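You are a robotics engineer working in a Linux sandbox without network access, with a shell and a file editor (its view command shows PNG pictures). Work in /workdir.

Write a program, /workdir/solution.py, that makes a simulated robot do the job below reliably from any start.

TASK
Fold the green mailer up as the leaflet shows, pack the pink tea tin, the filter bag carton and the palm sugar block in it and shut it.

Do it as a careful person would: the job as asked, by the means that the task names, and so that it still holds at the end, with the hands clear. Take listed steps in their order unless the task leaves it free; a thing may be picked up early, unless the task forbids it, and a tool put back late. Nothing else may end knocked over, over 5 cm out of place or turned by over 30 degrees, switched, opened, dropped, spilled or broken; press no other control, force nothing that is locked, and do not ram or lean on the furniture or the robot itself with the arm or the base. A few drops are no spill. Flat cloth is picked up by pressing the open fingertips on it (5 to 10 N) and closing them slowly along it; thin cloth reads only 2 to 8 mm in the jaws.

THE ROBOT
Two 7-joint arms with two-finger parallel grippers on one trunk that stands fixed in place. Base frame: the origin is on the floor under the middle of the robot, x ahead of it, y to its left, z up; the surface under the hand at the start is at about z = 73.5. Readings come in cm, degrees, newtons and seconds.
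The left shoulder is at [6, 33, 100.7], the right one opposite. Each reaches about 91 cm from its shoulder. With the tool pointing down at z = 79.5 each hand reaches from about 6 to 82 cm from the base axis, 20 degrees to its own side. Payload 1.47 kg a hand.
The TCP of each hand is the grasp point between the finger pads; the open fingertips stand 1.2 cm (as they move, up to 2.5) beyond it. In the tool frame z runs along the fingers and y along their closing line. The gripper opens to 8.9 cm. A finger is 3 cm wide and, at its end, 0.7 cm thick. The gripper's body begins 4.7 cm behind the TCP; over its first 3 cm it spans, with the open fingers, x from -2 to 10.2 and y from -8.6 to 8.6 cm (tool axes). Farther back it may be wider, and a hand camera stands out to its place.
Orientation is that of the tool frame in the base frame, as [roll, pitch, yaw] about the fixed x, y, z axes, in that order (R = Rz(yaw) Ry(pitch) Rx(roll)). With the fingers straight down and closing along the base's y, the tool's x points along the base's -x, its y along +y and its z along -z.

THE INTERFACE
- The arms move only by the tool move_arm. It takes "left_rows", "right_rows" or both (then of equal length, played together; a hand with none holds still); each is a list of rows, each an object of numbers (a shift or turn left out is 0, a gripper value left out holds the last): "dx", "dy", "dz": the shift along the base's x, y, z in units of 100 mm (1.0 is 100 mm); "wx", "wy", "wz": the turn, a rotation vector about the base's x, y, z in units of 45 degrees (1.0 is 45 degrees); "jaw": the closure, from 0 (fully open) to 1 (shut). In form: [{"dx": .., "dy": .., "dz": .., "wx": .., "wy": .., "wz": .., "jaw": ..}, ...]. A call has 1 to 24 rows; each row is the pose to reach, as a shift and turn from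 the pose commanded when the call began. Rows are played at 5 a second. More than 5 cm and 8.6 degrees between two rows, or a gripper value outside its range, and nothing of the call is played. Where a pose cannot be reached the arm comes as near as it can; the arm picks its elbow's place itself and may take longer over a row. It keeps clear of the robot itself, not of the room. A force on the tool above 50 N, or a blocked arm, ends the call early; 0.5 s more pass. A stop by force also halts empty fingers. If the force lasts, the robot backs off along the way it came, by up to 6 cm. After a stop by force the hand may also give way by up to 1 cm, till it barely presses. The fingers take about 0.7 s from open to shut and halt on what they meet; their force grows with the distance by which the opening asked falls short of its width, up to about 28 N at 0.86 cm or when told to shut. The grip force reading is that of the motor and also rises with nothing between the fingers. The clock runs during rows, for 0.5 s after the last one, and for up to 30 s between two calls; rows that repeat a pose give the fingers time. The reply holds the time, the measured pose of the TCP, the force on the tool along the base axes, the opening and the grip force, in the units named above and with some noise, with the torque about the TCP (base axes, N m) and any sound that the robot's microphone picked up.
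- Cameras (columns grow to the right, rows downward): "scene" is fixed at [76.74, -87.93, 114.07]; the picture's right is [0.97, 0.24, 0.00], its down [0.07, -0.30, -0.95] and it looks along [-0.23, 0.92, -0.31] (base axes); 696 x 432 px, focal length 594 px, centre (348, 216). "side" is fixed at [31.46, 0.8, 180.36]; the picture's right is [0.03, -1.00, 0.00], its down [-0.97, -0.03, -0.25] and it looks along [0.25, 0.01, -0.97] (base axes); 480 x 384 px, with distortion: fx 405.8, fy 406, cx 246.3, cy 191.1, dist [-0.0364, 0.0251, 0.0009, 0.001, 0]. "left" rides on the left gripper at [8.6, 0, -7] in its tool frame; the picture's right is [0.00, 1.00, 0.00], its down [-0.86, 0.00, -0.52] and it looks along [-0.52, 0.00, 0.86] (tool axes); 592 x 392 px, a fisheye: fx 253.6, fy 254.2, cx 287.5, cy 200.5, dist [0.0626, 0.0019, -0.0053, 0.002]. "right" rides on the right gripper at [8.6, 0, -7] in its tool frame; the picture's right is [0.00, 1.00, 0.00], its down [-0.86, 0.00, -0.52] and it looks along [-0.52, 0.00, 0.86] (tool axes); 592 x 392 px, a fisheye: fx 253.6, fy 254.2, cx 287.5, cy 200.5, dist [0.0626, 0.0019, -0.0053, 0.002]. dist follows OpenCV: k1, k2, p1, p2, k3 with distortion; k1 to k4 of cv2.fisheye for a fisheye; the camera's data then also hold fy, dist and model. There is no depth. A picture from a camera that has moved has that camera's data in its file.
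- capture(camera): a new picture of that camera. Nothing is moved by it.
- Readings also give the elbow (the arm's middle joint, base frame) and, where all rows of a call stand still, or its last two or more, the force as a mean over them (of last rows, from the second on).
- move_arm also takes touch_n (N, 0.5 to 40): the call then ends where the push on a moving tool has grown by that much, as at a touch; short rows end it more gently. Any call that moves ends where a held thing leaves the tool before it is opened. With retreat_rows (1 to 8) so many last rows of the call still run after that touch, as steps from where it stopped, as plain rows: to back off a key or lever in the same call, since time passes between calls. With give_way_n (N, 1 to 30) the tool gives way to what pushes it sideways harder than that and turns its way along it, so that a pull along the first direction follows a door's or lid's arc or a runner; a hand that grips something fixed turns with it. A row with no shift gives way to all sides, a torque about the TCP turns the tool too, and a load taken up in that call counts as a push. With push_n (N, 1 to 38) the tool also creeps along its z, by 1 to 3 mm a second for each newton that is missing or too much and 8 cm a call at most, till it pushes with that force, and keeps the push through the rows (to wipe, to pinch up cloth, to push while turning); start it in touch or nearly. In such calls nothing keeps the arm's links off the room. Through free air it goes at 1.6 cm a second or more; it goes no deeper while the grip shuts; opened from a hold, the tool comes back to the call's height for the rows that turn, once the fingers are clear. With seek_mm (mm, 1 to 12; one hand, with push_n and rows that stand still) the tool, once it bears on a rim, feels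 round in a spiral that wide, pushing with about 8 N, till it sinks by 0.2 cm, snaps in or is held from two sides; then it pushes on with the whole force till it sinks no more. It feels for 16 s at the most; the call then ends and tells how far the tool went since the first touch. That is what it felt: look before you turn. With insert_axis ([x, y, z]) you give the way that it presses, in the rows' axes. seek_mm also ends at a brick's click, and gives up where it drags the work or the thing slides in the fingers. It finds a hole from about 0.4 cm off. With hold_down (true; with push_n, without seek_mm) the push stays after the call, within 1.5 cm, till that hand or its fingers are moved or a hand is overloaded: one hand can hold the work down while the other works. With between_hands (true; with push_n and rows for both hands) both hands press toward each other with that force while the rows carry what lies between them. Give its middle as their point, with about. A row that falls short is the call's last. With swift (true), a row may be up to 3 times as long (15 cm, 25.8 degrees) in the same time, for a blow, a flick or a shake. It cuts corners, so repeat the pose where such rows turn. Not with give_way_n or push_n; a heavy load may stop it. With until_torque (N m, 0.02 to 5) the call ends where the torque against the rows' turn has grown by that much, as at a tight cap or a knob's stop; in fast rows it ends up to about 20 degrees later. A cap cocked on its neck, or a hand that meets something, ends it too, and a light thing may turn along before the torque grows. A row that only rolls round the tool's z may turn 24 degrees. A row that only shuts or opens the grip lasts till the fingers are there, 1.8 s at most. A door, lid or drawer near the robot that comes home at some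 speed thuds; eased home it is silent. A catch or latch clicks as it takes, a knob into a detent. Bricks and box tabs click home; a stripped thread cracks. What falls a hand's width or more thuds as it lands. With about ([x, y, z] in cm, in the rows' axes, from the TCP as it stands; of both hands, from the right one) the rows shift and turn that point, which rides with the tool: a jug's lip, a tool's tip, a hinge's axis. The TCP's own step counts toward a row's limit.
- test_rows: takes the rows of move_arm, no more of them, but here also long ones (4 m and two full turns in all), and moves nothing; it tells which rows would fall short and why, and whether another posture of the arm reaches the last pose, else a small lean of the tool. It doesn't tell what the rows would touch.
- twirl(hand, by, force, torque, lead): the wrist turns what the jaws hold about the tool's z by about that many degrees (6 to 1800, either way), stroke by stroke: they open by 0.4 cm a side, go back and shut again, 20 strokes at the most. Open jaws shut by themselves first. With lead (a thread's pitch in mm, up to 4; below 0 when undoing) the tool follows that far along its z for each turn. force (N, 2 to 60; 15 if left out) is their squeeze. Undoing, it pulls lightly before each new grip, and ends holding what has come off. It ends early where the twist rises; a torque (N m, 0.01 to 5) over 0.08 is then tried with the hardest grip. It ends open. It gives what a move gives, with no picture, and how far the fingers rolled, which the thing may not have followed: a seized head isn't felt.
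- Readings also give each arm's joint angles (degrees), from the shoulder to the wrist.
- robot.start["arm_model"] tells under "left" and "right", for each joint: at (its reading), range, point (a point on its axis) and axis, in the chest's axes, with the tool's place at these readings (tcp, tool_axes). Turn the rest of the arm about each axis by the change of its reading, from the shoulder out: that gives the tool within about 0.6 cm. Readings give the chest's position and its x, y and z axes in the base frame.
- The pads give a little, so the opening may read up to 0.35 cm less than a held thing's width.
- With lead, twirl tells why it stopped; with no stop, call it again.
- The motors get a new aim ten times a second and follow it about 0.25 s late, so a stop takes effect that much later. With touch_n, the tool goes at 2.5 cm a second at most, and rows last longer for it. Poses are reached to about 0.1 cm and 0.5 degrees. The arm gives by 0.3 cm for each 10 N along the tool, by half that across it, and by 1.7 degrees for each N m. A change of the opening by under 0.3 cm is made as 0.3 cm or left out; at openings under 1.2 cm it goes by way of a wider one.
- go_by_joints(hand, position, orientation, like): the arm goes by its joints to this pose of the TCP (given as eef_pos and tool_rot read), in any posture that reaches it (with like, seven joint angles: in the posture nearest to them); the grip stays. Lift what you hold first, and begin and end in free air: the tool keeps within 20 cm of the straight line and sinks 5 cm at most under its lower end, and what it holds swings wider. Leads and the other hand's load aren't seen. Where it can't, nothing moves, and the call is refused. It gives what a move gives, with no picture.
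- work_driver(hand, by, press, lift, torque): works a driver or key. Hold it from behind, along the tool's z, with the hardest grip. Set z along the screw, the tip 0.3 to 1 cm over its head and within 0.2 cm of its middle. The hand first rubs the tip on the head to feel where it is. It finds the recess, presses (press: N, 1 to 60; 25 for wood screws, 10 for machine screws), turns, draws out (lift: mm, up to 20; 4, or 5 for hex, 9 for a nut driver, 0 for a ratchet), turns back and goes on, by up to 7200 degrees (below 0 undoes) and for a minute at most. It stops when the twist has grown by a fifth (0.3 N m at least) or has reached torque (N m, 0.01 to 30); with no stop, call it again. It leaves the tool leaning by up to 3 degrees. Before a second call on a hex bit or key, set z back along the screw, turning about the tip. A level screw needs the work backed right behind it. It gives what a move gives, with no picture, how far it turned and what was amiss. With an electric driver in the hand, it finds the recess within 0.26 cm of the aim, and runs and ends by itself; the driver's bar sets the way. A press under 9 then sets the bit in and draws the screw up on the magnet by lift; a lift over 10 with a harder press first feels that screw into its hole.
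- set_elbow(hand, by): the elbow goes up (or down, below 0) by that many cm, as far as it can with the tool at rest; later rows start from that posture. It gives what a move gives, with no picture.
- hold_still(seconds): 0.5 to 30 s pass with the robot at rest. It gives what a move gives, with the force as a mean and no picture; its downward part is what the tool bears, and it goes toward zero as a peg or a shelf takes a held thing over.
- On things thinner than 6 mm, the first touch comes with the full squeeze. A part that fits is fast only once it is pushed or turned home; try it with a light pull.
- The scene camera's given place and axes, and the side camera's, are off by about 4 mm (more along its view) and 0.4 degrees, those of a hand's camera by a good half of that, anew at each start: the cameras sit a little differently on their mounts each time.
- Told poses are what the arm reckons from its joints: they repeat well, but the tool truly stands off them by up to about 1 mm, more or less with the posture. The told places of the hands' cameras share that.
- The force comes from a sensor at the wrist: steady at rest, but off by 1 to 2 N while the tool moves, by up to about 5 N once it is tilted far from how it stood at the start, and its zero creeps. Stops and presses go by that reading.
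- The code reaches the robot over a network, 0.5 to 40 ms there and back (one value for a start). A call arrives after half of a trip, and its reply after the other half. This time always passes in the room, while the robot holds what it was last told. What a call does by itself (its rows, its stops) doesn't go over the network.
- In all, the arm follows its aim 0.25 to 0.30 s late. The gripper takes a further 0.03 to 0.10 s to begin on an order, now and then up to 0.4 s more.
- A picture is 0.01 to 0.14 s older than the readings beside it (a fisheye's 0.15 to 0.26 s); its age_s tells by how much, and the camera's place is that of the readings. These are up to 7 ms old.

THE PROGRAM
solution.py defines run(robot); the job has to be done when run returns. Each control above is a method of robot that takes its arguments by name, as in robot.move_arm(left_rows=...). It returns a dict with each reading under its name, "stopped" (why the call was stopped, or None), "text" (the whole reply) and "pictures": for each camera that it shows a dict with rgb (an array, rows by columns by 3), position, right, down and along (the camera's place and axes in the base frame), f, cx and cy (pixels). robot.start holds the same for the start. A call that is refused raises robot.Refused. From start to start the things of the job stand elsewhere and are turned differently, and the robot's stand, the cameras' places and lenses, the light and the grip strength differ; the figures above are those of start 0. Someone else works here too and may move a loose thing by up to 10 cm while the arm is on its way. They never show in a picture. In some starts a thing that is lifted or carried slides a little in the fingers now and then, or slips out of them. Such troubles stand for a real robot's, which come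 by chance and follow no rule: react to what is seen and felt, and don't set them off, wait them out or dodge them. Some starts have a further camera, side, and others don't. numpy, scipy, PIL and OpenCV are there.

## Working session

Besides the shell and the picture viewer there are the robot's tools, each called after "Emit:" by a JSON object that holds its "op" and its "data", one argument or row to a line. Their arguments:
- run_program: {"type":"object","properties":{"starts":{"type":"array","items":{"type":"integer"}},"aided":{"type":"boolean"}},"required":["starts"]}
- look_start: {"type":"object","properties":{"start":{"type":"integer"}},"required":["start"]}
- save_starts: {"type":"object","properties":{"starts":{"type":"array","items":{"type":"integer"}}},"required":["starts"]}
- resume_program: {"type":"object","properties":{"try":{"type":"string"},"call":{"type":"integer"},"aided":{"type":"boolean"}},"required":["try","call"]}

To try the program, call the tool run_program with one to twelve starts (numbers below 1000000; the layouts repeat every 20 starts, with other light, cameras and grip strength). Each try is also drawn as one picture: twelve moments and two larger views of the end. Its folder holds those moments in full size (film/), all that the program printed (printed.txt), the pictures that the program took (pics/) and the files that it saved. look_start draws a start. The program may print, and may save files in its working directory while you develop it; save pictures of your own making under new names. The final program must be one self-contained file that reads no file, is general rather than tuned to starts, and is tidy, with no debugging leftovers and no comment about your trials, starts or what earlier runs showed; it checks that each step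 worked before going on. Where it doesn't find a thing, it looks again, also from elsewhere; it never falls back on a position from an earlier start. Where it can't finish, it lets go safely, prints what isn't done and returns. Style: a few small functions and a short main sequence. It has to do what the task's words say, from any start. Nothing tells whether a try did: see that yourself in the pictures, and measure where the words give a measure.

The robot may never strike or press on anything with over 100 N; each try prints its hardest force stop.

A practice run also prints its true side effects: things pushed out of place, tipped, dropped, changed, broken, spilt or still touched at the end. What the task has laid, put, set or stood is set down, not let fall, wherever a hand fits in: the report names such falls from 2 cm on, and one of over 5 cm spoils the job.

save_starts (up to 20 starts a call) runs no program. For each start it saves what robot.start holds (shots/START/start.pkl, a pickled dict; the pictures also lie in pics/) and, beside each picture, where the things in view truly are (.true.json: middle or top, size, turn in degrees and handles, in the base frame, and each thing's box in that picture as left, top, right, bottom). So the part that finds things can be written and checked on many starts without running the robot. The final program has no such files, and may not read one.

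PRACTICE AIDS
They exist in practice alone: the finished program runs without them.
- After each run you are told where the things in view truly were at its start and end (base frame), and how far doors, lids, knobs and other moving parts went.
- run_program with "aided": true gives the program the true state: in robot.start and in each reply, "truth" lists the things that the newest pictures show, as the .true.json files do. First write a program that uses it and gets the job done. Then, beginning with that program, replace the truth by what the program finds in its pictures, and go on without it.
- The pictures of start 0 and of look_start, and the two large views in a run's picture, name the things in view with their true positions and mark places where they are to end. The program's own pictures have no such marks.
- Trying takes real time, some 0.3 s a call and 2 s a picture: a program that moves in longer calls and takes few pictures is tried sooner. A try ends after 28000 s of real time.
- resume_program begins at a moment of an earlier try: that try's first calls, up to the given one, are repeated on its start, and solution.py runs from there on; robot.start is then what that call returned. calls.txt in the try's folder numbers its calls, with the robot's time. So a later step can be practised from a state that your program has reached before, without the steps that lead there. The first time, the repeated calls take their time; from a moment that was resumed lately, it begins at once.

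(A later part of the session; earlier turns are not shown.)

Emit:
{"op": "run_program", "data": {
  "starts": [270,271,272,273,274,275,276,277,278,279]
}}

```text
start 270: the program ran to its end; ended at 807 s after 473 calls; force stops 0; side effects: none; picture: runs/135_start270/film.png
truly, at the start (base frame, cm): green mailer middle [44.9, 34.2, 73.6], turned -133.0 degrees; pink tea tin middle [61.7, -3.6, 75.4], turned 163.0 degrees; green mailer inside top [45.2, 34.0, 73.8], turned -133.0 degrees; filter bag carton middle [58.5, -12.0, 75.3], turned 154.0 degrees; palm sugar block middle [55.3, -20.5, 75.3], turned 162.0 degrees; order board middle [58.5, -12.0, 73.9], turned 159.0 degrees; green mailer front wall middle [38.3, 40.4, 73.6], turned to 0.0 degrees (shut 90.0, open 0.0); green mailer back wall middle [51.6, 28.1, 73.6], turned to -0.0 degrees (shut 90.0, open 0.0); green mailer left outer wall middle [53.4, 43.4, 73.6], turned to -0.0 degrees (shut 90.0, open 0.0); green mailer left front ear middle [46.3, 48.8, 73.6], turned to -0.0 degrees (shut 90.0, open 0.0); green mailer left back ear middle [59.4, 36.7, 73.6], turned to 0.0 degrees (shut 90.0, open 0.0); green mailer right outer wall middle [36.5, 25.1, 73.6], turned to -0.0 degrees (shut 90.0, open 0.0); green mailer left wall top middle [55.8, 46.0, 73.6], turned to 0.0 degrees (shut 90.0, open 0.0); green mailer right front ear middle [30.5, 31.8, 73.6], turned to -0.0 degrees (shut 90.0, open 0.0); green mailer right back ear middle [43.6, 19.7, 73.6], turned to 0.0 degrees (shut 90.0, open 0.0); green mailer right lid wing middle [51.0, 14.3, 73.6], turned to 0.0 degrees (shut 90.0, open 0.0)
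truly, at the end (base frame, cm): green mailer middle [48.9, 17.5, 73.6], turned -91.0 degrees; pink tea tin middle [51.9, 21.3, 74.8], turned -89.0 degrees; green mailer inside top [49.3, 17.5, 73.8], turned -91.0 degrees; filter bag carton middle [46.5, 21.2, 74.7], turned -89.0 degrees; palm sugar block middle [47.6, 14.5, 74.7], turned -180.0 degrees; green mailer left wall top middle [49.0, 26.5, 79.9], turned to 92.8 degrees (shut 90.0, open 0.0); green mailer right wall top middle [48.8, 8.5, 79.9], turned to 91.1 degrees (shut 90.0, open 0.0); green mailer left lid wing middle [49.1, 25.6, 77.4], turned to 90.8 degrees (shut 90.0, open 0.0); green mailer right lid wing middle [48.9, 9.2, 77.4], turned to 89.0 degrees (shut 90.0, open 0.0); green mailer left outer wall middle [49.0, 26.8, 76.8], turned to 89.6 degrees (shut 90.0, open 0.0); green mailer left front ear middle [45.7, 26.5, 76.7], turned to 89.5 degrees (shut 90.0, open 0.0); green mailer right front ear middle [45.5, 8.5, 76.7], turned to 89.5 degrees (shut 90.0, open 0.0); green mailer right outer wall middle [48.8, 8.1, 76.8], turned to 89.6 degrees (shut 90.0, open 0.0); green mailer left inner wall middle [49.0, 26.1, 76.8], turned to 86.6 degrees (shut 90.0, open 0.0); green mailer right inner wall middle [48.8, 8.8, 76.8], turned to 88.3 degrees (shut 90.0, open 0.0); green mailer lid middle [49.0, 17.5, 79.8], turned to 90.8 degrees (shut 90.0, open 0.0)
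truly, parts that move: green mailer front wall turns from 90 (shut) to 0 (open) degrees: 0 at the start, 0 to 152.6 on the way, 89.4 at the end; green mailer back wall turns from 90 (shut) to 0 (open) degrees: -0 at the start, -0 to 154.6 on the way, 91 at the end; green mailer left outer wall turns from 90 (shut) to 0 (open) degrees: -0 at the start, -0.3 to 90.4 on the way, 89.6 at the end; green mailer left front ear turns from 90 (shut) to 0 (open) degrees: -0 at the start, -50.1 to 151.4 on the way, 89.5 at the end; green mailer left back ear turns from 90 (shut) to 0 (open) degrees: 0 at the start, -53.5 to 156.1 on the way, 89.5 at the end; green mailer right outer wall turns from 90 (shut) to 0 (open) degrees: -0 at the start, -0 to 90.5 on the way, 89.6 at the end; green mailer left wall top turns from 90 (shut) to 0 (open) degrees: 0 at the start, -0.6 to 98.1 on the way, 92.8 at the end; green mailer right front ear turns from 90 (shut) to 0 (open) degrees: -0 at the start, -50.1 to 149.7 on the way, 89.5 at the end
raise_back: the back panel is not folded
The mailer is folded, packed and shut.

start 271: the program ran to its end; ended at 808 s after 481 calls; force stops 0; side effects: none; picture: runs/135_start271/film.png
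truly, at the start (base frame, cm): green mailer middle [60.5, 26.4, 73.6], turned -99.0 degrees; pink tea tin middle [56.9, -26.9, 75.4], turned 3.0 degrees; green mailer inside top [60.9, 26.3, 73.8], turned -99.0 degrees; filter bag carton middle [57.1, -17.9, 75.3], turned -6.0 degrees; palm sugar block middle [57.3, -8.9, 75.3], turned 2.0 degrees; green mailer right front ear middle [49.8, 16.4, 73.6], turned to -0.0 degrees (shut 90.0, open 0.0); green mailer front wall middle [51.6, 27.8, 73.6], turned to 0.0 degrees (shut 90.0, open 0.0); green mailer right outer wall middle [58.5, 14.0, 73.6], turned to -0.0 degrees (shut 90.0, open 0.0); green mailer right wall top middle [57.9, 10.6, 73.6], turned to 0.0 degrees (shut 90.0, open 0.0); order board middle [57.1, -17.9, 73.9], turned -1.0 degrees; green mailer right inner wall middle [57.3, 7.2, 73.6], turned to 0.0 degrees (shut 90.0, open 0.0); green mailer left front ear middle [53.6, 39.3, 73.6], turned to -0.0 degrees (shut 90.0, open 0.0); green mailer right back ear middle [67.4, 13.4, 73.6], turned to 0.0 degrees (shut 90.0, open 0.0); green mailer back wall middle [69.5, 24.9, 73.6], turned to -0.0 degrees (shut 90.0, open 0.0); green mailer left outer wall middle [62.6, 38.7, 73.6], turned to -0.0 degrees (shut 90.0, open 0.0); green mailer left wall top middle [63.1, 42.1, 73.6], turned to 0.0 degrees (shut 90.0, open 0.0)
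truly, at the end (base frame, cm): green mailer middle [51.7, 14.8, 73.6], turned -93.0 degrees; pink tea tin middle [54.8, 18.1, 74.8], turned 88.0 degrees; filter bag carton middle [49.9, 18.9, 74.7], turned 88.0 degrees; palm sugar block middle [50.2, 11.8, 74.7], turned 177.0 degrees; green mailer right wall top middle [51.3, 5.8, 79.9], turned to 92.6 degrees (shut 90.0, open 0.0); green mailer left wall top middle [52.2, 23.8, 79.9], turned to 92.0 degrees (shut 90.0, open 0.0); green mailer right lid wing middle [51.4, 6.5, 77.4], turned to 89.0 degrees (shut 90.0, open 0.0); green mailer left lid wing middle [52.2, 23.0, 77.4], turned to 89.9 degrees (shut 90.0, open 0.0); green mailer right outer wall middle [51.3, 5.4, 76.8], turned to 89.6 degrees (shut 90.0, open 0.0); green mailer left outer wall middle [52.2, 24.1, 76.8], turned to 89.6 degrees (shut 90.0, open 0.0); green mailer left front ear middle [48.9, 23.9, 76.7], turned to 89.5 degrees (shut 90.0, open 0.0); green mailer right inner wall middle [51.3, 6.1, 76.8], turned to 86.7 degrees (shut 90.0, open 0.0); green mailer left inner wall middle [52.2, 23.4, 76.8], turned to 87.3 degrees (shut 90.0, open 0.0); green mailer lid middle [51.8, 14.8, 79.7], turned to 91.1 degrees (shut 90.0, open 0.0); green mailer right back ear middle [54.5, 5.6, 76.6], turned to 89.5 degrees (shut 90.0, open 0.0); green mailer left back ear middle [55.4, 23.6, 76.6], turned to 89.5 degrees (shut 90.0, open 0.0)
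truly, parts that move: green mailer right front ear turns from 90 (shut) to 0 (open) degrees: -0 at the start, -47.6 to 148.9 on the way, 89.5 at the end; green mailer front wall turns from 90 (shut) to 0 (open) degrees: 0 at the start, 0 to 151.9 on the way, 89.2 at the end; green mailer right outer wall turns from 90 (shut) to 0 (open) degrees: -0 at the start, -0 to 90.4 on the way, 89.6 at the end; green mailer right wall top turns from 90 (shut) to 0 (open) degrees: 0 at the start, 0 to 97.9 on the way, 92.6 at the end; green mailer right inner wall turns from 90 (shut) to 0 (open) degrees: 0 at the start, 0 to 109.6 on the way, 86.7 at the end; green mailer left front ear turns from 90 (shut) to 0 (open) degrees: -0 at the start, -47.6 to 150.6 on the way, 89.5 at the end; green mailer right back ear turns from 90 (shut) to 0 (open) degrees: 0 at the start, -50.5 to 160.4 on the way, 89.5 at the end; green mailer back wall turns from 90 (shut) to 0 (open) degrees: -0 at the start, -0 to 153.8 on the way, 91.1 at the end
The mailer is folded, packed and shut.

start 272: the program ran to its end; ended at 706 s after 415 calls; force stops 0; side effects: none; picture: runs/135_start272/film.png
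truly, at the start (base frame, cm): green mailer middle [49.6, 13.2, 73.6], turned 67.0 degrees; pink tea tin middle [60.2, -12.9, 75.4], turned -179.0 degrees; green mailer inside top [49.2, 13.4, 73.8], turned 67.0 degrees; filter bag carton middle [59.7, -21.8, 75.3], turned 172.0 degrees; palm sugar block middle [59.2, -30.8, 75.3], turned 180.0 degrees; green mailer left back ear middle [36.8, 6.1, 73.6], turned to 0.0 degrees (shut 90.0, open 0.0); green mailer back wall middle [41.2, 16.8, 73.6], turned to -0.0 degrees (shut 90.0, open 0.0); green mailer left lid wing middle [28.8, 10.7, 73.6], turned to 0.0 degrees (shut 90.0, open 0.0); green mailer lid middle [33.1, 20.3, 73.6], turned to -0.0 degrees (shut 90.0, open 0.0); green mailer left inner wall middle [41.9, -4.6, 73.6], turned to 0.0 degrees (shut 90.0, open 0.0); green mailer left outer wall middle [44.6, 1.7, 73.6], turned to -0.0 degrees (shut 90.0, open 0.0); order board middle [59.7, -21.8, 73.9], turned 177.0 degrees; green mailer left wall top middle [43.2, -1.5, 73.6], turned to 0.0 degrees (shut 90.0, open 0.0); green mailer tuck flap middle [25.3, 23.7, 73.6], turned to -0.0 degrees (shut 90.0, open 0.0); green mailer right back ear middle [46.0, 27.4, 73.6], turned to 0.0 degrees (shut 90.0, open 0.0); green mailer right lid wing middle [37.2, 30.0, 73.6], turned to 0.0 degrees (shut 90.0, open 0.0)
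truly, at the end (base frame, cm): green mailer middle [48.7, 17.0, 73.6], turned -92.0 degrees; pink tea tin middle [51.8, 20.6, 74.8], turned -91.0 degrees; green mailer inside top [49.1, 17.0, 73.8], turned -92.0 degrees; filter bag carton middle [46.9, 20.8, 74.7], turned -91.0 degrees; palm sugar block middle [47.2, 14.0, 74.7], turned -2.0 degrees; green mailer right wall top middle [48.4, 8.0, 79.9], turned to 90.5 degrees (shut 90.0, open 0.0); green mailer left wall top middle [49.0, 26.0, 79.9], turned to 93.0 degrees (shut 90.0, open 0.0); green mailer right lid wing middle [48.5, 8.8, 77.4], turned to 89.0 degrees (shut 90.0, open 0.0); green mailer left lid wing middle [49.1, 25.2, 77.5], turned to 89.0 degrees (shut 90.0, open 0.0); green mailer right front ear middle [45.1, 8.1, 76.7], turned to 89.5 degrees (shut 90.0, open 0.0); green mailer right outer wall middle [48.4, 7.7, 76.8], turned to 89.6 degrees (shut 90.0, open 0.0); green mailer left outer wall middle [49.1, 26.3, 76.8], turned to 89.6 degrees (shut 90.0, open 0.0); green mailer left front ear middle [45.7, 26.1, 76.7], turned to 89.5 degrees (shut 90.0, open 0.0); green mailer right inner wall middle [48.4, 8.4, 76.8], turned to 88.8 degrees (shut 90.0, open 0.0); green mailer left inner wall middle [49.0, 25.6, 76.8], turned to 86.3 degrees (shut 90.0, open 0.0); green mailer lid middle [48.8, 17.0, 79.8], turned to 90.5 degrees (shut 90.0, open 0.0)
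truly, parts that move: green mailer left back ear turns from 90 (shut) to 0 (open) degrees: 0 at the start, -51.2 to 157 on the way, 89.5 at the end; green mailer back wall turns from 90 (shut) to 0 (open) degrees: -0 at the start, -0 to 154 on the way, 91.1 at the end; green mailer left lid wing turns from 90 (shut) to 0 (open) degrees: 0 at the start, 0 to 151 on the way, 89 at the end; green mailer lid turns from 90 (shut) to 0 (open) degrees: -0 at the start, -25.7 to 90.5 on the way, 90.5 at the end; green mailer left inner wall turns from 90 (shut) to 0 (open) degrees: 0 at the start, 0 to 109.3 on the way, 86.3 at the end; green mailer left outer wall turns from 90 (shut) to 0 (open) degrees: -0 at the start, -0 to 90.4 on the way, 89.6 at the end; green mailer left wall top turns from 90 (shut) to 0 (open) degrees: 0 at the start, -0.6 to 98.5 on the way, 93 at the end; green mailer tuck flap turns from 90 (shut) to 0 (open) degrees: -0 at the start, -0.1 to 119.7 on the way, 89.1 at the end
The mailer is folded, packed and shut.

start 273: the program ran to its end; ended at 710 s after 411 calls; force stops 0; side effects: none; picture: runs/135_start273/film.png
truly, at the start (base frame, cm): green mailer middle [46.3, 15.0, 73.6], turned -79.0 degrees; pink tea tin middle [64.9, -21.4, 75.4], turned 125.0 degrees; green mailer inside top [46.7, 15.1, 73.8], turned -79.0 degrees; filter bag carton middle [57.1, -26.0, 75.3], turned 116.0 degrees; palm sugar block middle [49.4, -30.6, 75.3], turned 124.0 degrees; order board middle [57.1, -26.0, 73.9], turned 121.0 degrees; green mailer front wall middle [37.4, 13.4, 73.6], turned to 0.0 degrees (shut 90.0, open 0.0); green mailer left outer wall middle [44.0, 27.3, 73.6], turned to -0.0 degrees (shut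 90.0, open 0.0); green mailer left front ear middle [35.4, 24.8, 73.6], turned to -0.0 degrees (shut 90.0, open 0.0); green mailer back wall middle [55.2, 16.7, 73.6], turned to -0.0 degrees (shut 90.0, open 0.0); green mailer left wall top middle [43.4, 30.7, 73.6], turned to 0.0 degrees (shut 90.0, open 0.0); green mailer left back ear middle [52.9, 28.1, 73.6], turned to 0.0 degrees (shut 90.0, open 0.0); green mailer right outer wall middle [48.6, 2.7, 73.6], turned to -0.0 degrees (shut 90.0, open 0.0); green mailer right front ear middle [39.6, 2.0, 73.6], turned to -0.0 degrees (shut 90.0, open 0.0); green mailer right inner wall middle [49.8, -4.1, 73.6], turned to 0.0 degrees (shut 90.0, open 0.0); green mailer left inner wall middle [42.7, 34.1, 73.6], turned to 0.0 degrees (shut 90.0, open 0.0)
truly, at the end (base frame, cm): green mailer middle [48.4, 15.3, 73.6], turned -92.0 degrees; pink tea tin middle [51.4, 18.8, 74.8], turned -91.0 degrees; green mailer inside top [48.8, 15.2, 73.8], turned -92.0 degrees; filter bag carton middle [46.3, 18.8, 74.7], turned -92.0 degrees; green mailer right wall top middle [48.1, 6.2, 79.9], turned to 92.6 degrees (shut 90.0, open 0.0); green mailer left wall top middle [48.8, 24.3, 79.9], turned to 92.1 degrees (shut 90.0, open 0.0); green mailer right lid wing middle [48.2, 7.0, 77.4], turned to 89.0 degrees (shut 90.0, open 0.0); green mailer left lid wing middle [48.8, 23.5, 77.4], turned to 89.7 degrees (shut 90.0, open 0.0); green mailer right outer wall middle [48.1, 5.9, 76.8], turned to 89.6 degrees (shut 90.0, open 0.0); green mailer right front ear middle [44.8, 6.4, 76.7], turned to 89.5 degrees (shut 90.0, open 0.0); green mailer left outer wall middle [48.8, 24.6, 76.8], turned to 89.6 degrees (shut 90.0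, open 0.0); green mailer left front ear middle [45.4, 24.4, 76.7], turned to 89.5 degrees (shut 90.0, open 0.0); green mailer right inner wall middle [48.1, 6.6, 76.8], turned to 86.8 degrees (shut 90.0, open 0.0); green mailer left inner wall middle [48.7, 23.9, 76.8], turned to 87.2 degrees (shut 90.0, open 0.0); green mailer lid middle [48.5, 15.3, 79.7], turned to 91.2 degrees (shut 90.0, open 0.0); green mailer right back ear middle [51.3, 6.1, 76.6], turned to 89.5 degrees (shut 90.0, open 0.0)
truly, parts that move: green mailer front wall turns from 90 (shut) to 0 (open) degrees: 0 at the start, 0 to 152.4 on the way, 89.3 at the end; green mailer left outer wall turns from 90 (shut) to 0 (open) degrees: -0 at the start, -0.3 to 90.4 on the way, 89.6 at the end; green mailer left front ear turns from 90 (shut) to 0 (open) degrees: -0 at the start, -49.6 to 149 on the way, 89.5 at the end; green mailer back wall turns from 90 (shut) to 0 (open) degrees: -0 at the start, -0 to 153.7 on the way, 91.1 at the end; green mailer left wall top turns from 90 (shut) to 0 (open) degrees: 0 at the start, -0.6 to 98.1 on the way, 92.1 at the end; green mailer left back ear turns from 90 (shut) to 0 (open) degrees: 0 at the start, -50.1 to 156.3 on the way, 89.5 at the end; green mailer right outer wall turns from 90 (shut) to 0 (open) degrees: -0 at the start, -0 to 90.4 on the way, 89.6 at the end; green mailer right front ear turns from 90 (shut) to 0 (open) degrees: -0 at the start, -49.6 to 150.2 on the way, 89.5 at the end
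The mailer is folded, packed and shut.

start 274: the program ran to its end; ended at 680 s after 397 calls; force stops 0; side effects: none; picture: runs/135_start274/film.png
truly, at the start (base frame, cm): green mailer middle [56.7, 8.7, 73.6], turned -4.0 degrees; pink tea tin middle [52.9, -27.1, 75.4], turned -98.0 degrees; green mailer inside top [56.8, 9.1, 73.8], turned -4.0 degrees; filter bag carton middle [61.7, -28.9, 75.3], turned -107.0 degrees; palm sugar block middle [70.5, -30.8, 75.3], turned -99.0 degrees; green mailer left outer wall middle [44.3, 9.7, 73.6], turned to -0.0 degrees (shut 90.0, open 0.0); green mailer left wall top middle [40.8, 9.9, 73.6], turned to -0.0 degrees (shut 90.0, open 0.0); green mailer left inner wall middle [37.4, 10.2, 73.6], turned to -0.0 degrees (shut 90.0, open 0.0); green mailer left front ear middle [44.5, 0.7, 73.6], turned to -0.0 degrees (shut 90.0, open 0.0); green mailer left back ear middle [45.8, 18.5, 73.6], turned to 0.0 degrees (shut 90.0, open 0.0); green mailer front wall middle [56.0, -0.3, 73.6], turned to 0.0 degrees (shut 90.0, open 0.0); green mailer back wall middle [57.4, 17.7, 73.6], turned to -0.0 degrees (shut 90.0, open 0.0); green mailer left lid wing middle [47.6, 27.5, 73.6], turned to 0.0 degrees (shut 90.0, open 0.0); green mailer lid middle [58.1, 26.6, 73.6], turned to -0.0 degrees (shut 90.0, open 0.0); order board middle [61.7, -28.9, 73.9], turned -102.0 degrees; green mailer right outer wall middle [69.2, 7.8, 73.6], turned to -0.0 degrees (shut 90.0, open 0.0)
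truly, at the end (base frame, cm): green mailer middle [47.9, 15.3, 73.6], turned -92.0 degrees; pink tea tin middle [50.8, 19.3, 74.8], turned 90.0 degrees; green mailer inside top [48.3, 15.3, 73.8], turned -92.0 degrees; filter bag carton middle [45.7, 19.2, 74.7], turned 90.0 degrees; palm sugar block middle [46.3, 12.3, 74.7], turned -1.0 degrees; green mailer right wall top middle [47.5, 6.3, 79.9], turned to 92.5 degrees (shut 90.0, open 0.0); green mailer left wall top middle [48.3, 24.3, 79.9], turned to 92.4 degrees (shut 90.0, open 0.0); green mailer right lid wing middle [47.6, 7.1, 77.4], turned to 89.0 degrees (shut 90.0, open 0.0); green mailer left lid wing middle [48.3, 23.5, 77.4], turned to 89.9 degrees (shut 90.0, open 0.0); green mailer left outer wall middle [48.3, 24.6, 76.8], turned to 89.6 degrees (shut 90.0, open 0.0); green mailer right outer wall middle [47.5, 5.9, 76.8], turned to 89.6 degrees (shut 90.0, open 0.0); green mailer right front ear middle [44.2, 6.4, 76.7], turned to 89.5 degrees (shut 90.0, open 0.0); green mailer left inner wall middle [48.2, 23.9, 76.8], turned to 87.0 degrees (shut 90.0, open 0.0); green mailer right inner wall middle [47.5, 6.7, 76.8], turned to 86.9 degrees (shut 90.0, open 0.0); green mailer lid middle [47.9, 15.3, 79.7], turned to 91.2 degrees (shut 90.0, open 0.0); green mailer left back ear middle [51.5, 24.2, 76.6], turned to 89.5 degrees (shut 90.0, open 0.0)
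truly, parts that move: green mailer left outer wall turns from 90 (shut) to 0 (open) degrees: -0 at the start, -0.4 to 90.4 on the way, 89.6 at the end; green mailer left wall top turns from 90 (shut) to 0 (open) degrees: -0 at the start, -0.6 to 98 on the way, 92.4 at the end; green mailer left inner wall turns from 90 (shut) to 0 (open) degrees: -0 at the start, -0 to 110.1 on the way, 87 at the end; green mailer left front ear turns from 90 (shut) to 0 (open) degrees: -0 at the start, -53.9 to 152.7 on the way, 89.5 at the end; green mailer left back ear turns from 90 (shut) to 0 (open) degrees: 0 at the start, -49.7 to 157 on the way, 89.5 at the end; green mailer front wall turns from 90 (shut) to 0 (open) degrees: 0 at the start, 0 to 153.6 on the way, 89.3 at the end; green mailer back wall turns from 90 (shut) to 0 (open) degrees: -0 at the start, -0.1 to 153.6 on the way, 91.1 at the end; green mailer left lid wing turns from 90 (shut) to 0 (open) degrees: 0 at the start, 0 to 154.6 on the way, 89.9 at the end
The mailer is folded, packed and shut.

start 275: the program ran to its end; ended at 770 s after 453 calls; force stops 0; side effects: none; picture: runs/135_start275/film.png
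truly, at the start (base frame, cm): green mailer middle [40.8, 27.4, 73.6], turned -155.0 degrees; pink tea tin middle [64.4, -21.6, 75.4], turned 57.0 degrees; green mailer inside top [40.9, 27.0, 73.8], turned -155.0 degrees; filter bag carton middle [57.3, -16.1, 75.3], turned 48.0 degrees; palm sugar block middle [50.2, -10.7, 75.3], turned 56.0 degrees; order board middle [57.3, -16.1, 73.9], turned 53.0 degrees; green mailer tuck flap middle [51.9, 3.3, 73.6], turned to -0.0 degrees (shut 90.0, open 0.0); green mailer right lid wing middle [38.8, 6.6, 73.6], turned to 0.0 degrees (shut 90.0, open 0.0); green mailer back wall middle [44.6, 19.1, 73.6], turned to -0.0 degrees (shut 90.0, open 0.0); green mailer lid middle [48.3, 11.1, 73.6], turned to -0.0 degrees (shut 90.0, open 0.0); green mailer right back ear middle [34.0, 14.4, 73.6], turned to 0.0 degrees (shut 90.0, open 0.0); green mailer right outer wall middle [29.4, 22.1, 73.6], turned to -0.0 degrees (shut 90.0, open 0.0); green mailer left back ear middle [55.1, 24.1, 73.6], turned to 0.0 degrees (shut 90.0, open 0.0); green mailer front wall middle [37.0, 35.6, 73.6], turned to 0.0 degrees (shut 90.0, open 0.0); green mailer right wall top middle [26.3, 20.7, 73.6], turned to -0.0 degrees (shut 90.0, open 0.0); green mailer left outer wall middle [52.1, 32.6, 73.6], turned to -0.0 degrees (shut 90.0, open 0.0)
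truly, at the end (base frame, cm): green mailer middle [48.9, 16.8, 73.6], turned -90.0 degrees; pink tea tin middle [51.8, 20.6, 74.8], turned 89.0 degrees; filter bag carton middle [46.8, 20.6, 74.7], turned 91.0 degrees; palm sugar block middle [47.5, 13.9, 74.7], turned -180.0 degrees; green mailer left wall top middle [49.0, 25.8, 79.9], turned to 93.2 degrees (shut 90.0, open 0.0); green mailer right wall top middle [48.9, 7.8, 79.9], turned to 91.9 degrees (shut 90.0, open 0.0); green mailer left lid wing middle [49.1, 25.0, 77.4], turned to 89.0 degrees (shut 90.0, open 0.0); green mailer right lid wing middle [49.0, 8.6, 77.4], turned to 89.0 degrees (shut 90.0, open 0.0); green mailer left outer wall middle [49.0, 26.1, 76.8], turned to 89.6 degrees (shut 90.0, open 0.0); green mailer left front ear middle [45.7, 25.8, 76.7], turned to 89.5 degrees (shut 90.0, open 0.0); green mailer right front ear middle [45.6, 7.8, 76.7], turned to 89.5 degrees (shut 90.0, open 0.0); green mailer right outer wall middle [48.9, 7.4, 76.8], turned to 89.6 degrees (shut 90.0, open 0.0); green mailer left inner wall middle [49.0, 25.4, 76.8], turned to 86.2 degrees (shut 90.0, open 0.0); green mailer right inner wall middle [48.9, 8.2, 76.8], turned to 87.4 degrees (shut 90.0, open 0.0); green mailer lid middle [49.0, 16.8, 79.7], turned to 91.5 degrees (shut 90.0, open 0.0); green mailer left back ear middle [52.2, 25.8, 76.6], turned to 89.5 degrees (shut 90.0, open 0.0)
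truly, parts that move: green mailer tuck flap turns from 90 (shut) to 0 (open) degrees: -0 at the start, -0 to 111.7 on the way, 88.1 at the end; green mailer right lid wing turns from 90 (shut) to 0 (open) degrees: 0 at the start, -1.6 to 152.2 on the way, 89 at the end; green mailer back wall turns from 90 (shut) to 0 (open) degrees: -0 at the start, -0 to 154 on the way, 90.8 at the end; green mailer lid turns from 90 (shut) to 0 (open) degrees: -0 at the start, -26 to 91.5 on the way, 91.5 at the end; green mailer right back ear turns from 90 (shut) to 0 (open) degrees: 0 at the start, -51.1 to 160.1 on the way, 89.5 at the end; green mailer right outer wall turns from 90 (shut) to 0 (open) degrees: -0 at the start, -0 to 90.5 on the way, 89.6 at the end; green mailer left back ear turns from 90 (shut) to 0 (open) degrees: 0 at the start, -51.1 to 156.7 on the way, 89.5 at the end; green mailer front wall turns from 90 (shut) to 0 (open) degrees: 0 at the start, 0 to 151.8 on the way, 89.6 at the end
The mailer is folded, packed and shut.

start 276: the program ran to its end; ended at 766 s after 453 calls; force stops 0; side effects: none; picture: runs/135_start276/film.png
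truly, at the start (base frame, cm): green mailer middle [50.2, 12.3, 73.6], turned 1.0 degrees; pink tea tin middle [57.5, -29.0, 75.4], turned 13.0 degrees; green mailer inside top [50.2, 12.7, 73.8], turned 1.0 degrees; filter bag carton middle [56.1, -20.1, 75.3], turned 4.0 degrees; palm sugar block middle [54.7, -11.2, 75.3], turned 12.0 degrees; green mailer back wall middle [50.0, 21.4, 73.6], turned to -0.0 degrees (shut 90.0, open 0.0); green mailer left back ear middle [38.4, 21.0, 73.6], turned to 0.0 degrees (shut 90.0, open 0.0); green mailer left outer wall middle [37.7, 12.0, 73.6], turned to -0.0 degrees (shut 90.0, open 0.0); green mailer front wall middle [50.4, 3.3, 73.6], turned to 0.0 degrees (shut 90.0, open 0.0); green mailer right back ear middle [61.6, 21.5, 73.6], turned to 0.0 degrees (shut 90.0, open 0.0); green mailer right outer wall middle [62.7, 12.6, 73.6], turned to -0.0 degrees (shut 90.0, open 0.0); green mailer lid middle [49.8, 30.3, 73.6], turned to -0.0 degrees (shut 90.0, open 0.0); green mailer left wall top middle [34.2, 11.9, 73.6], turned to -0.0 degrees (shut 90.0, open 0.0); green mailer left front ear middle [38.8, 3.1, 73.6], turned to -0.0 degrees (shut 90.0, open 0.0); green mailer right wall top middle [66.2, 12.7, 73.6], turned to 0.0 degrees (shut 90.0, open 0.0); green mailer left lid wing middle [39.3, 30.1, 73.6], turned to 0.0 degrees (shut 90.0, open 0.0)
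truly, at the end (base frame, cm): green mailer middle [48.6, 17.8, 73.6], turned -91.0 degrees; pink tea tin middle [51.6, 21.2, 74.8], turned 90.0 degrees; green mailer inside top [49.0, 17.8, 73.8], turned -91.0 degrees; filter bag carton middle [46.4, 21.3, 74.7], turned 89.0 degrees; palm sugar block middle [46.8, 14.4, 74.7], turned -180.0 degrees; green mailer right wall top middle [48.4, 8.8, 79.9], turned to 92.5 degrees (shut 90.0, open 0.0); green mailer left wall top middle [48.7, 26.8, 79.9], turned to 92.5 degrees (shut 90.0, open 0.0); green mailer right lid wing middle [48.5, 9.6, 77.4], turned to 89.0 degrees (shut 90.0, open 0.0); green mailer left lid wing middle [48.7, 26.0, 77.4], turned to 89.0 degrees (shut 90.0, open 0.0); green mailer right front ear middle [45.1, 8.8, 76.7], turned to 89.5 degrees (shut 90.0, open 0.0); green mailer right outer wall middle [48.4, 8.4, 76.8], turned to 89.6 degrees (shut 90.0, open 0.0); green mailer left outer wall middle [48.7, 27.2, 76.8], turned to 89.6 degrees (shut 90.0, open 0.0); green mailer left front ear middle [45.4, 26.9, 76.7], turned to 89.5 degrees (shut 90.0, open 0.0); green mailer right inner wall middle [48.5, 9.2, 76.8], turned to 86.9 degrees (shut 90.0, open 0.0); green mailer left inner wall middle [48.7, 26.4, 76.8], turned to 86.8 degrees (shut 90.0, open 0.0); green mailer lid middle [48.6, 17.8, 79.8], turned to 90.7 degrees (shut 90.0, open 0.0)
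truly, parts that move: green mailer back wall turns from 90 (shut) to 0 (open) degrees: -0 at the start, -0 to 151.8 on the way, 91 at the end; green mailer left back ear turns from 90 (shut) to 0 (open) degrees: 0 at the start, -43.1 to 155.4 on the way, 89.5 at the end; green mailer left outer wall turns from 90 (shut) to 0 (open) degrees: -0 at the start, -0.5 to 90.4 on the way, 89.6 at the end; green mailer front wall turns from 90 (shut) to 0 (open) degrees: 0 at the start, 0 to 152.2 on the way, 89.4 at the end; green mailer right back ear turns from 90 (shut) to 0 (open) degrees: 0 at the start, -43.1 to 160 on the way, 89.5 at the end; green mailer right outer wall turns from 90 (shut) to 0 (open) degrees: -0 at the start, -0 to 90.4 on the way, 89.6 at the end; green mailer lid turns from 90 (shut) to 0 (open) degrees: -0 at the start, -25.1 to 90.7 on the way, 90.7 at the end; green mailer left wall top turns from 90 (shut) to 0 (open) degrees: -0 at the start, -0.5 to 97.8 on the way, 92.5 at the end
pack: the palm sugar block has slipped from the fingers
The mailer is folded, packed and shut.

start 277: the program ran to its end; ended at 741 s after 439 calls; force stops 0; side effects: none; picture: runs/135_start277/film.png
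truly, at the start (base frame, cm): green mailer middle [57.2, 8.1, 73.6], turned -132.0 degrees; pink tea tin middle [52.8, -23.7, 75.4], turned -101.0 degrees; green mailer inside top [57.5, 7.8, 73.8], turned -132.0 degrees; filter bag carton middle [61.5, -26.1, 75.3], turned -110.0 degrees; palm sugar block middle [70.2, -28.4, 75.3], turned -102.0 degrees; order board middle [61.5, -26.1, 73.9], turned -105.0 degrees; green mailer front wall middle [50.5, 14.2, 73.6], turned to 0.0 degrees (shut 90.0, open 0.0); green mailer right front ear middle [42.8, 5.5, 73.6], turned to -0.0 degrees (shut 90.0, open 0.0); green mailer left front ear middle [58.4, 22.7, 73.6], turned to -0.0 degrees (shut 90.0, open 0.0); green mailer right outer wall middle [48.8, -1.2, 73.6], turned to -0.0 degrees (shut 90.0, open 0.0); green mailer right wall top middle [46.5, -3.7, 73.6], turned to 0.0 degrees (shut 90.0, open 0.0); green mailer right lid wing middle [63.5, -11.8, 73.6], turned to 0.0 degrees (shut 90.0, open 0.0); green mailer right inner wall middle [44.2, -6.3, 73.6], turned to 0.0 degrees (shut 90.0, open 0.0); green mailer left outer wall middle [65.6, 17.4, 73.6], turned to -0.0 degrees (shut 90.0, open 0.0); green mailer back wall middle [63.9, 2.0, 73.6], turned to -0.0 degrees (shut 90.0, open 0.0); green mailer left wall top middle [67.9, 20.0, 73.6], turned to 0.0 degrees (shut 90.0, open 0.0)
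truly, at the end (base frame, cm): green mailer middle [49.2, 15.6, 73.6], turned -91.0 degrees; pink tea tin middle [52.2, 19.0, 74.8], turned 89.0 degrees; green mailer inside top [49.6, 15.6, 73.8], turned -91.0 degrees; filter bag carton middle [47.3, 19.4, 74.7], turned 89.0 degrees; palm sugar block middle [47.8, 12.5, 74.7], turned -1.0 degrees; green mailer right wall top middle [49.0, 6.6, 79.9], turned to 92.6 degrees (shut 90.0, open 0.0); green mailer left wall top middle [49.5, 24.6, 79.9], turned to 91.9 degrees (shut 90.0, open 0.0); green mailer right lid wing middle [49.1, 7.4, 77.4], turned to 89.1 degrees (shut 90.0, open 0.0); green mailer left lid wing middle [49.5, 23.8, 77.4], turned to 89.6 degrees (shut 90.0, open 0.0); green mailer right front ear middle [45.7, 6.7, 76.7], turned to 89.5 degrees (shut 90.0, open 0.0); green mailer right outer wall middle [49.0, 6.2, 76.8], turned to 89.6 degrees (shut 90.0, open 0.0); green mailer left outer wall middle [49.5, 24.9, 76.8], turned to 89.6 degrees (shut 90.0, open 0.0); green mailer left front ear middle [46.2, 24.7, 76.7], turned to 89.5 degrees (shut 90.0, open 0.0); green mailer right inner wall middle [49.0, 7.0, 76.8], turned to 86.8 degrees (shut 90.0, open 0.0); green mailer left inner wall middle [49.4, 24.2, 76.8], turned to 87.4 degrees (shut 90.0, open 0.0); green mailer lid middle [49.3, 15.6, 79.7], turned to 91.0 degrees (shut 90.0, open 0.0)
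truly, parts that move: green mailer front wall turns from 90 (shut) to 0 (open) degrees: 0 at the start, 0 to 152.3 on the way, 89.3 at the end; green mailer right front ear turns from 90 (shut) to 0 (open) degrees: -0 at the start, -49 to 151.3 on the way, 89.5 at the end; green mailer left front ear turns from 90 (shut) to 0 (open) degrees: -0 at the start, -49 to 150.5 on the way, 89.5 at the end; green mailer right outer wall turns from 90 (shut) to 0 (open) degrees: -0 at the start, -0 to 90.4 on the way, 89.6 at the end; green mailer right wall top turns from 90 (shut) to 0 (open) degrees: 0 at the start, 0 to 97.8 on the way, 92.6 at the end; green mailer right lid wing turns from 90 (shut) to 0 (open) degrees: 0 at the start, -1.6 to 152.9 on the way, 89.1 at the end; green mailer right inner wall turns from 90 (shut) to 0 (open) degrees: 0 at the start, 0 to 110.6 on the way, 86.8 at the end; green mailer left outer wall turns from 90 (shut) to 0 (open) degrees: -0 at the start, -0 to 90.4 on the way, 89.6 at the end
The mailer is folded, packed and shut.

start 278: the program ran to its end; ended at 770 s after 459 calls; force stops 1, the hardest at 50 N; side effects: none; picture: runs/135_start278/film.png
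truly, at the start (base frame, cm): green mailer middle [56.0, 22.9, 73.6], turned -58.0 degrees; pink tea tin middle [58.8, -12.5, 75.4], turned 141.0 degrees; green mailer inside top [56.4, 23.1, 73.8], turned -58.0 degrees; filter bag carton middle [52.7, -19.2, 75.3], turned 132.0 degrees; palm sugar block middle [46.7, -25.8, 75.3], turned 140.0 degrees; order board middle [52.7, -19.2, 73.9], turned 137.0 degrees; green mailer front wall middle [48.4, 18.1, 73.6], turned to 0.0 degrees (shut 90.0, open 0.0); green mailer left front ear middle [42.3, 28.1, 73.6], turned to -0.0 degrees (shut 90.0, open 0.0); green mailer right front ear middle [54.6, 8.3, 73.6], turned to -0.0 degrees (shut 90.0, open 0.0); green mailer left outer wall middle [49.4, 33.5, 73.6], turned to -0.0 degrees (shut 90.0, open 0.0); green mailer left wall top middle [47.6, 36.5, 73.6], turned to 0.0 degrees (shut 90.0, open 0.0); green mailer left inner wall middle [45.8, 39.4, 73.6], turned to 0.0 degrees (shut 90.0, open 0.0); green mailer right outer wall middle [62.6, 12.3, 73.6], turned to -0.0 degrees (shut 90.0, open 0.0); green mailer back wall middle [63.7, 27.7, 73.6], turned to -0.0 degrees (shut 90.0, open 0.0); green mailer left back ear middle [57.5, 37.5, 73.6], turned to 0.0 degrees (shut 90.0, open 0.0); green mailer right wall top middle [64.4, 9.3, 73.6], turned to 0.0 degrees (shut 90.0, open 0.0)
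truly, at the end (base frame, cm): green mailer middle [49.7, 17.3, 73.6], turned -91.0 degrees; pink tea tin middle [52.7, 21.0, 74.8], turned -90.0 degrees; green mailer inside top [50.1, 17.3, 73.8], turned -91.0 degrees; filter bag carton middle [47.6, 21.0, 74.7], turned -90.0 degrees; palm sugar block middle [48.2, 14.2, 74.7], turned 179.0 degrees; green mailer right wall top middle [49.5, 8.3, 79.9], turned to 92.0 degrees (shut 90.0, open 0.0); green mailer left wall top middle [49.9, 26.3, 79.9], turned to 91.7 degrees (shut 90.0, open 0.0); green mailer right lid wing middle [49.6, 9.1, 77.4], turned to 89.0 degrees (shut 90.0, open 0.0); green mailer left lid wing middle [50.0, 25.5, 77.4], turned to 89.6 degrees (shut 90.0, open 0.0); green mailer right front ear middle [46.2, 8.4, 76.7], turned to 89.5 degrees (shut 90.0, open 0.0); green mailer right outer wall middle [49.5, 7.9, 76.8], turned to 89.6 degrees (shut 90.0, open 0.0); green mailer left outer wall middle [49.9, 26.6, 76.8], turned to 89.6 degrees (shut 90.0, open 0.0); green mailer left front ear middle [46.6, 26.4, 76.7], turned to 89.5 degrees (shut 90.0, open 0.0); green mailer right inner wall middle [49.5, 8.7, 76.8], turned to 87.4 degrees (shut 90.0, open 0.0); green mailer left inner wall middle [49.9, 25.9, 76.8], turned to 87.7 degrees (shut 90.0, open 0.0); green mailer lid middle [49.8, 17.3, 79.7], turned to 91.3 degrees (shut 90.0, open 0.0)
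truly, parts that move: green mailer front wall turns from 90 (shut) to 0 (open) degrees: 0 at the start, 0 to 154.6 on the way, 89.4 at the end; green mailer left front ear turns from 90 (shut) to 0 (open) degrees: -0 at the start, -57.3 to 149.4 on the way, 89.5 at the end; green mailer right front ear turns from 90 (shut) to 0 (open) degrees: -0 at the start, -57.3 to 149.8 on the way, 89.5 at the end; green mailer left outer wall turns from 90 (shut) to 0 (open) degrees: -0 at the start, -0.3 to 90.4 on the way, 89.6 at the end; green mailer left wall top turns from 90 (shut) to 0 (open) degrees: 0 at the start, -0.4 to 98 on the way, 91.7 at the end; green mailer left inner wall turns from 90 (shut) to 0 (open) degrees: 0 at the start, 0 to 109.4 on the way, 87.7 at the end; green mailer right outer wall turns from 90 (shut) to 0 (open) degrees: -0 at the start, -0 to 90.4 on the way, 89.6 at the end; green mailer back wall turns from 90 (shut) to 0 (open) degrees: -0 at the start, -0 to 153.2 on the way, 91 at the end
shut: a move fell short: stopped in row 8 (right hand): the force on the tool passed its limit at 50 N (the readings are from after the stop); the commanded pose is now the measured one
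The mailer is folded, packed and shut.

start 279: the program ran to its end; ended at 827 s after 485 calls; force stops 0; side effects: none; picture: runs/135_start279/film.png
truly, at the start (base frame, cm): green mailer middle [41.4, 22.1, 73.6], turned -40.0 degrees; pink tea tin middle [62.0, -19.5, 75.4], turned -13.0 degrees; green mailer inside top [41.7, 22.4, 73.8], turned -40.0 degrees; filter bag carton middle [64.7, -10.9, 75.3], turned -22.0 degrees; palm sugar block middle [67.3, -2.3, 75.3], turned -14.0 degrees; green mailer back wall middle [47.3, 29.0, 73.6], turned to -0.0 degrees (shut 90.0, open 0.0); green mailer right back ear middle [56.1, 21.5, 73.6], turned to 0.0 degrees (shut 90.0, open 0.0); green mailer right outer wall middle [51.0, 14.1, 73.6], turned to -0.0 degrees (shut 90.0, open 0.0); green mailer front wall middle [35.7, 15.2, 73.6], turned to 0.0 degrees (shut 90.0, open 0.0); green mailer left back ear middle [38.2, 36.4, 73.6], turned to 0.0 degrees (shut 90.0, open 0.0); green mailer lid middle [53.0, 35.8, 73.6], turned to -0.0 degrees (shut 90.0, open 0.0); green mailer left outer wall middle [31.8, 30.1, 73.6], turned to -0.0 degrees (shut 90.0, open 0.0); green mailer right wall top middle [53.7, 11.8, 73.6], turned to 0.0 degrees (shut 90.0, open 0.0); green mailer right lid wing middle [61.1, 29.1, 73.6], turned to 0.0 degrees (shut 90.0, open 0.0); green mailer right front ear middle [44.6, 7.8, 73.6], turned to -0.0 degrees (shut 90.0, open 0.0); green mailer left wall top middle [29.2, 32.3, 73.6], turned to -0.0 degrees (shut 90.0, open 0.0)
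truly, at the end (base frame, cm): green mailer middle [48.2, 17.5, 73.6], turned -92.0 degrees; pink tea tin middle [51.1, 21.3, 74.8], turned 89.0 degrees; green mailer inside top [48.6, 17.4, 73.8], turned -92.0 degrees; filter bag carton middle [45.9, 21.2, 74.7], turned 90.0 degrees; palm sugar block middle [46.5, 14.4, 74.7], turned -2.0 degrees; green mailer left wall top middle [48.5, 26.5, 79.9], turned to 92.7 degrees (shut 90.0, open 0.0); green mailer right wall top middle [47.8, 8.4, 79.9], turned to 91.3 degrees (shut 90.0, open 0.0); green mailer left lid wing middle [48.5, 25.6, 77.4], turned to 90.9 degrees (shut 90.0, open 0.0); green mailer right lid wing middle [47.9, 9.2, 77.4], turned to 89.0 degrees (shut 90.0, open 0.0); green mailer left outer wall middle [48.5, 26.8, 76.8], turned to 89.6 degrees (shut 90.0, open 0.0); green mailer left front ear middle [45.2, 26.6, 76.7], turned to 89.5 degrees (shut 90.0, open 0.0); green mailer right front ear middle [44.5, 8.6, 76.7], turned to 89.5 degrees (shut 90.0, open 0.0); green mailer right outer wall middle [47.8, 8.1, 76.8], turned to 89.6 degrees (shut 90.0, open 0.0); green mailer left inner wall middle [48.4, 26.1, 76.8], turned to 86.7 degrees (shut 90.0, open 0.0); green mailer right inner wall middle [47.9, 8.8, 76.8], turned to 88.1 degrees (shut 90.0, open 0.0); green mailer lid middle [48.2, 17.5, 79.7], turned to 91.0 degrees (shut 90.0, open 0.0)
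truly, parts that move: green mailer back wall turns from 90 (shut) to 0 (open) degrees: -0 at the start, -0 to 154.8 on the way, 91 at the end; green mailer right back ear turns from 90 (shut) to 0 (open) degrees: 0 at the start, -54 to 159.8 on the way, 89.5 at the end; green mailer right outer wall turns from 90 (shut) to 0 (open) degrees: -0 at the start, -0 to 90.5 on the way, 89.6 at the end; green mailer front wall turns from 90 (shut) to 0 (open) degrees: 0 at the start, 0 to 151.8 on the way, 89.3 at the end; green mailer left back ear turns from 90 (shut) to 0 (open) degrees: 0 at the start, -54 to 155.7 on the way, 89.5 at the end; green mailer lid turns from 90 (shut) to 0 (open) degrees: -0 at the start, -25 to 91 on the way, 91 at the end; green mailer left outer wall turns from 90 (shut) to 0 (open) degrees: -0 at the start, -1 to 90.4 on the way, 89.6 at the end; green mailer right wall top turns from 90 (shut) to 0 (open) degrees: 0 at the start, 0 to 97.9 on the way, 91.3 at the end
pack: the palm sugar block lay too close to something
The mailer is folded, packed and shut.
```

View /workdir/runs/135_start273/film.png

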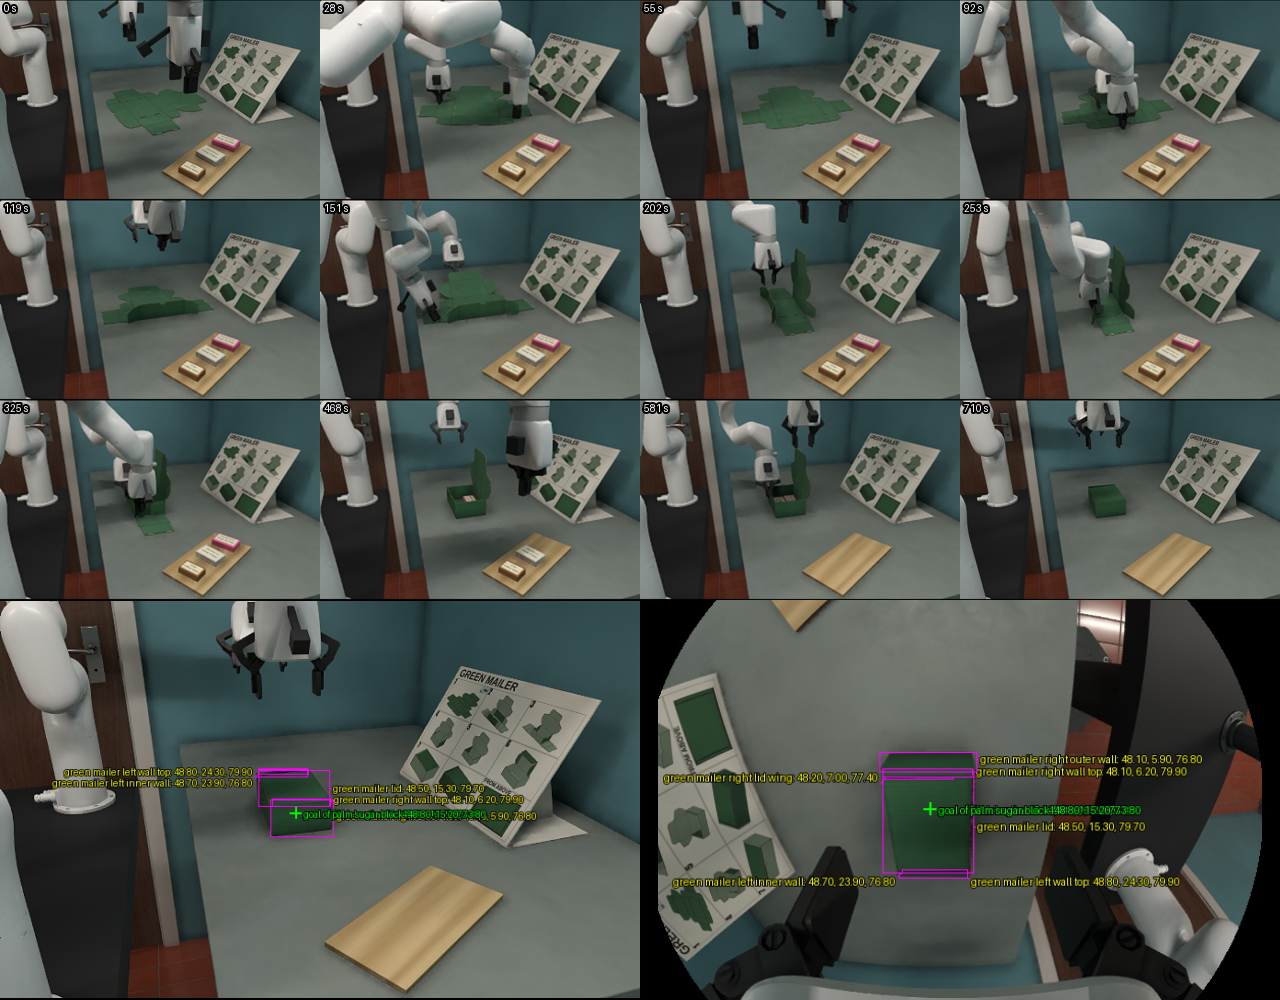

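```bash
cd /workdir; cp solution.py /tmp/solution_135.py; rm -rf /tmp/src_135; cp -r src /tmp/src_135; ls runs/135_start273/pics | grep png | tail -34 | tr '\n' ' '; echo; awk '$1>395 {printf "%s:%s:%s ", $1,$2,substr($4,1,3)}' runs/135_start278/calls.txt
```

```text
369_right.png 373_left.png 374_right.png 376_left.png 377_right.png 379_left.png 381_right.png 387_left.png 388_right.png 393_left.png 394_right.png 397_left.png 398_right.png 400_left.png 401_right.png 407_left.png 408_right.png 413_left.png 414_right.png 416_left.png 417_right.png 420_left.png 421_right.png 427_left.png 428_right.png 433_left.png 434_right.png 436_left.png 437_right.png 440_left.png 441_right.png 454_left.png 455_right.png 457_left.png 
396:669.8:cap 397:672.1:mov 398:672.1:cap 399:672.2:cap 400:674.5:mov 401:674.5:cap 402:674.6:cap 403:680.2:mov 404:681.6:mov 405:687.1:hol 406:690.1:mov 407:692.3:mov 408:692.3:cap 409:692.4:cap 410:695.4:mov 411:698.0:mov 412:699.2:go_ 413:701.2:go_ 414:701.2:cap 415:701.3:cap 416:704.6:mov 417:704.6:cap 418:704.6:cap 419:706.4:mov 420:707.5:mov 421:707.6:cap 422:707.6:cap 423:713.0:mov 424:715.1:mov 425:716.2:mov 426:718.8:mov 427:719.8:mov 428:722.3:mov 429:724.1:go_ 430:725.6:go_ 431:725.6:cap 432:725.7:cap 433:728.1:go_ 434:730.1:go_ 435:730.1:cap 436:730.2:cap 437:733.3:mov 438:733.3:cap 439:733.4:cap 440:735.2:mov 441:736.4:mov 442:736.4:cap 443:736.5:cap 444:741.9:mov 445:744.2:mov 446:746.9:mov 447:748.6:mov 448:751.0:mov 449:756.6:hol 450:758.7:mov 451:759.7:mov 452:761.5:mov 453:763.7:go_ 454:764.9:go_ 455:765.0:cap 456:765.0:cap 457:768.0:mov 458:768.0:cap 459:769.8:mov 
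```

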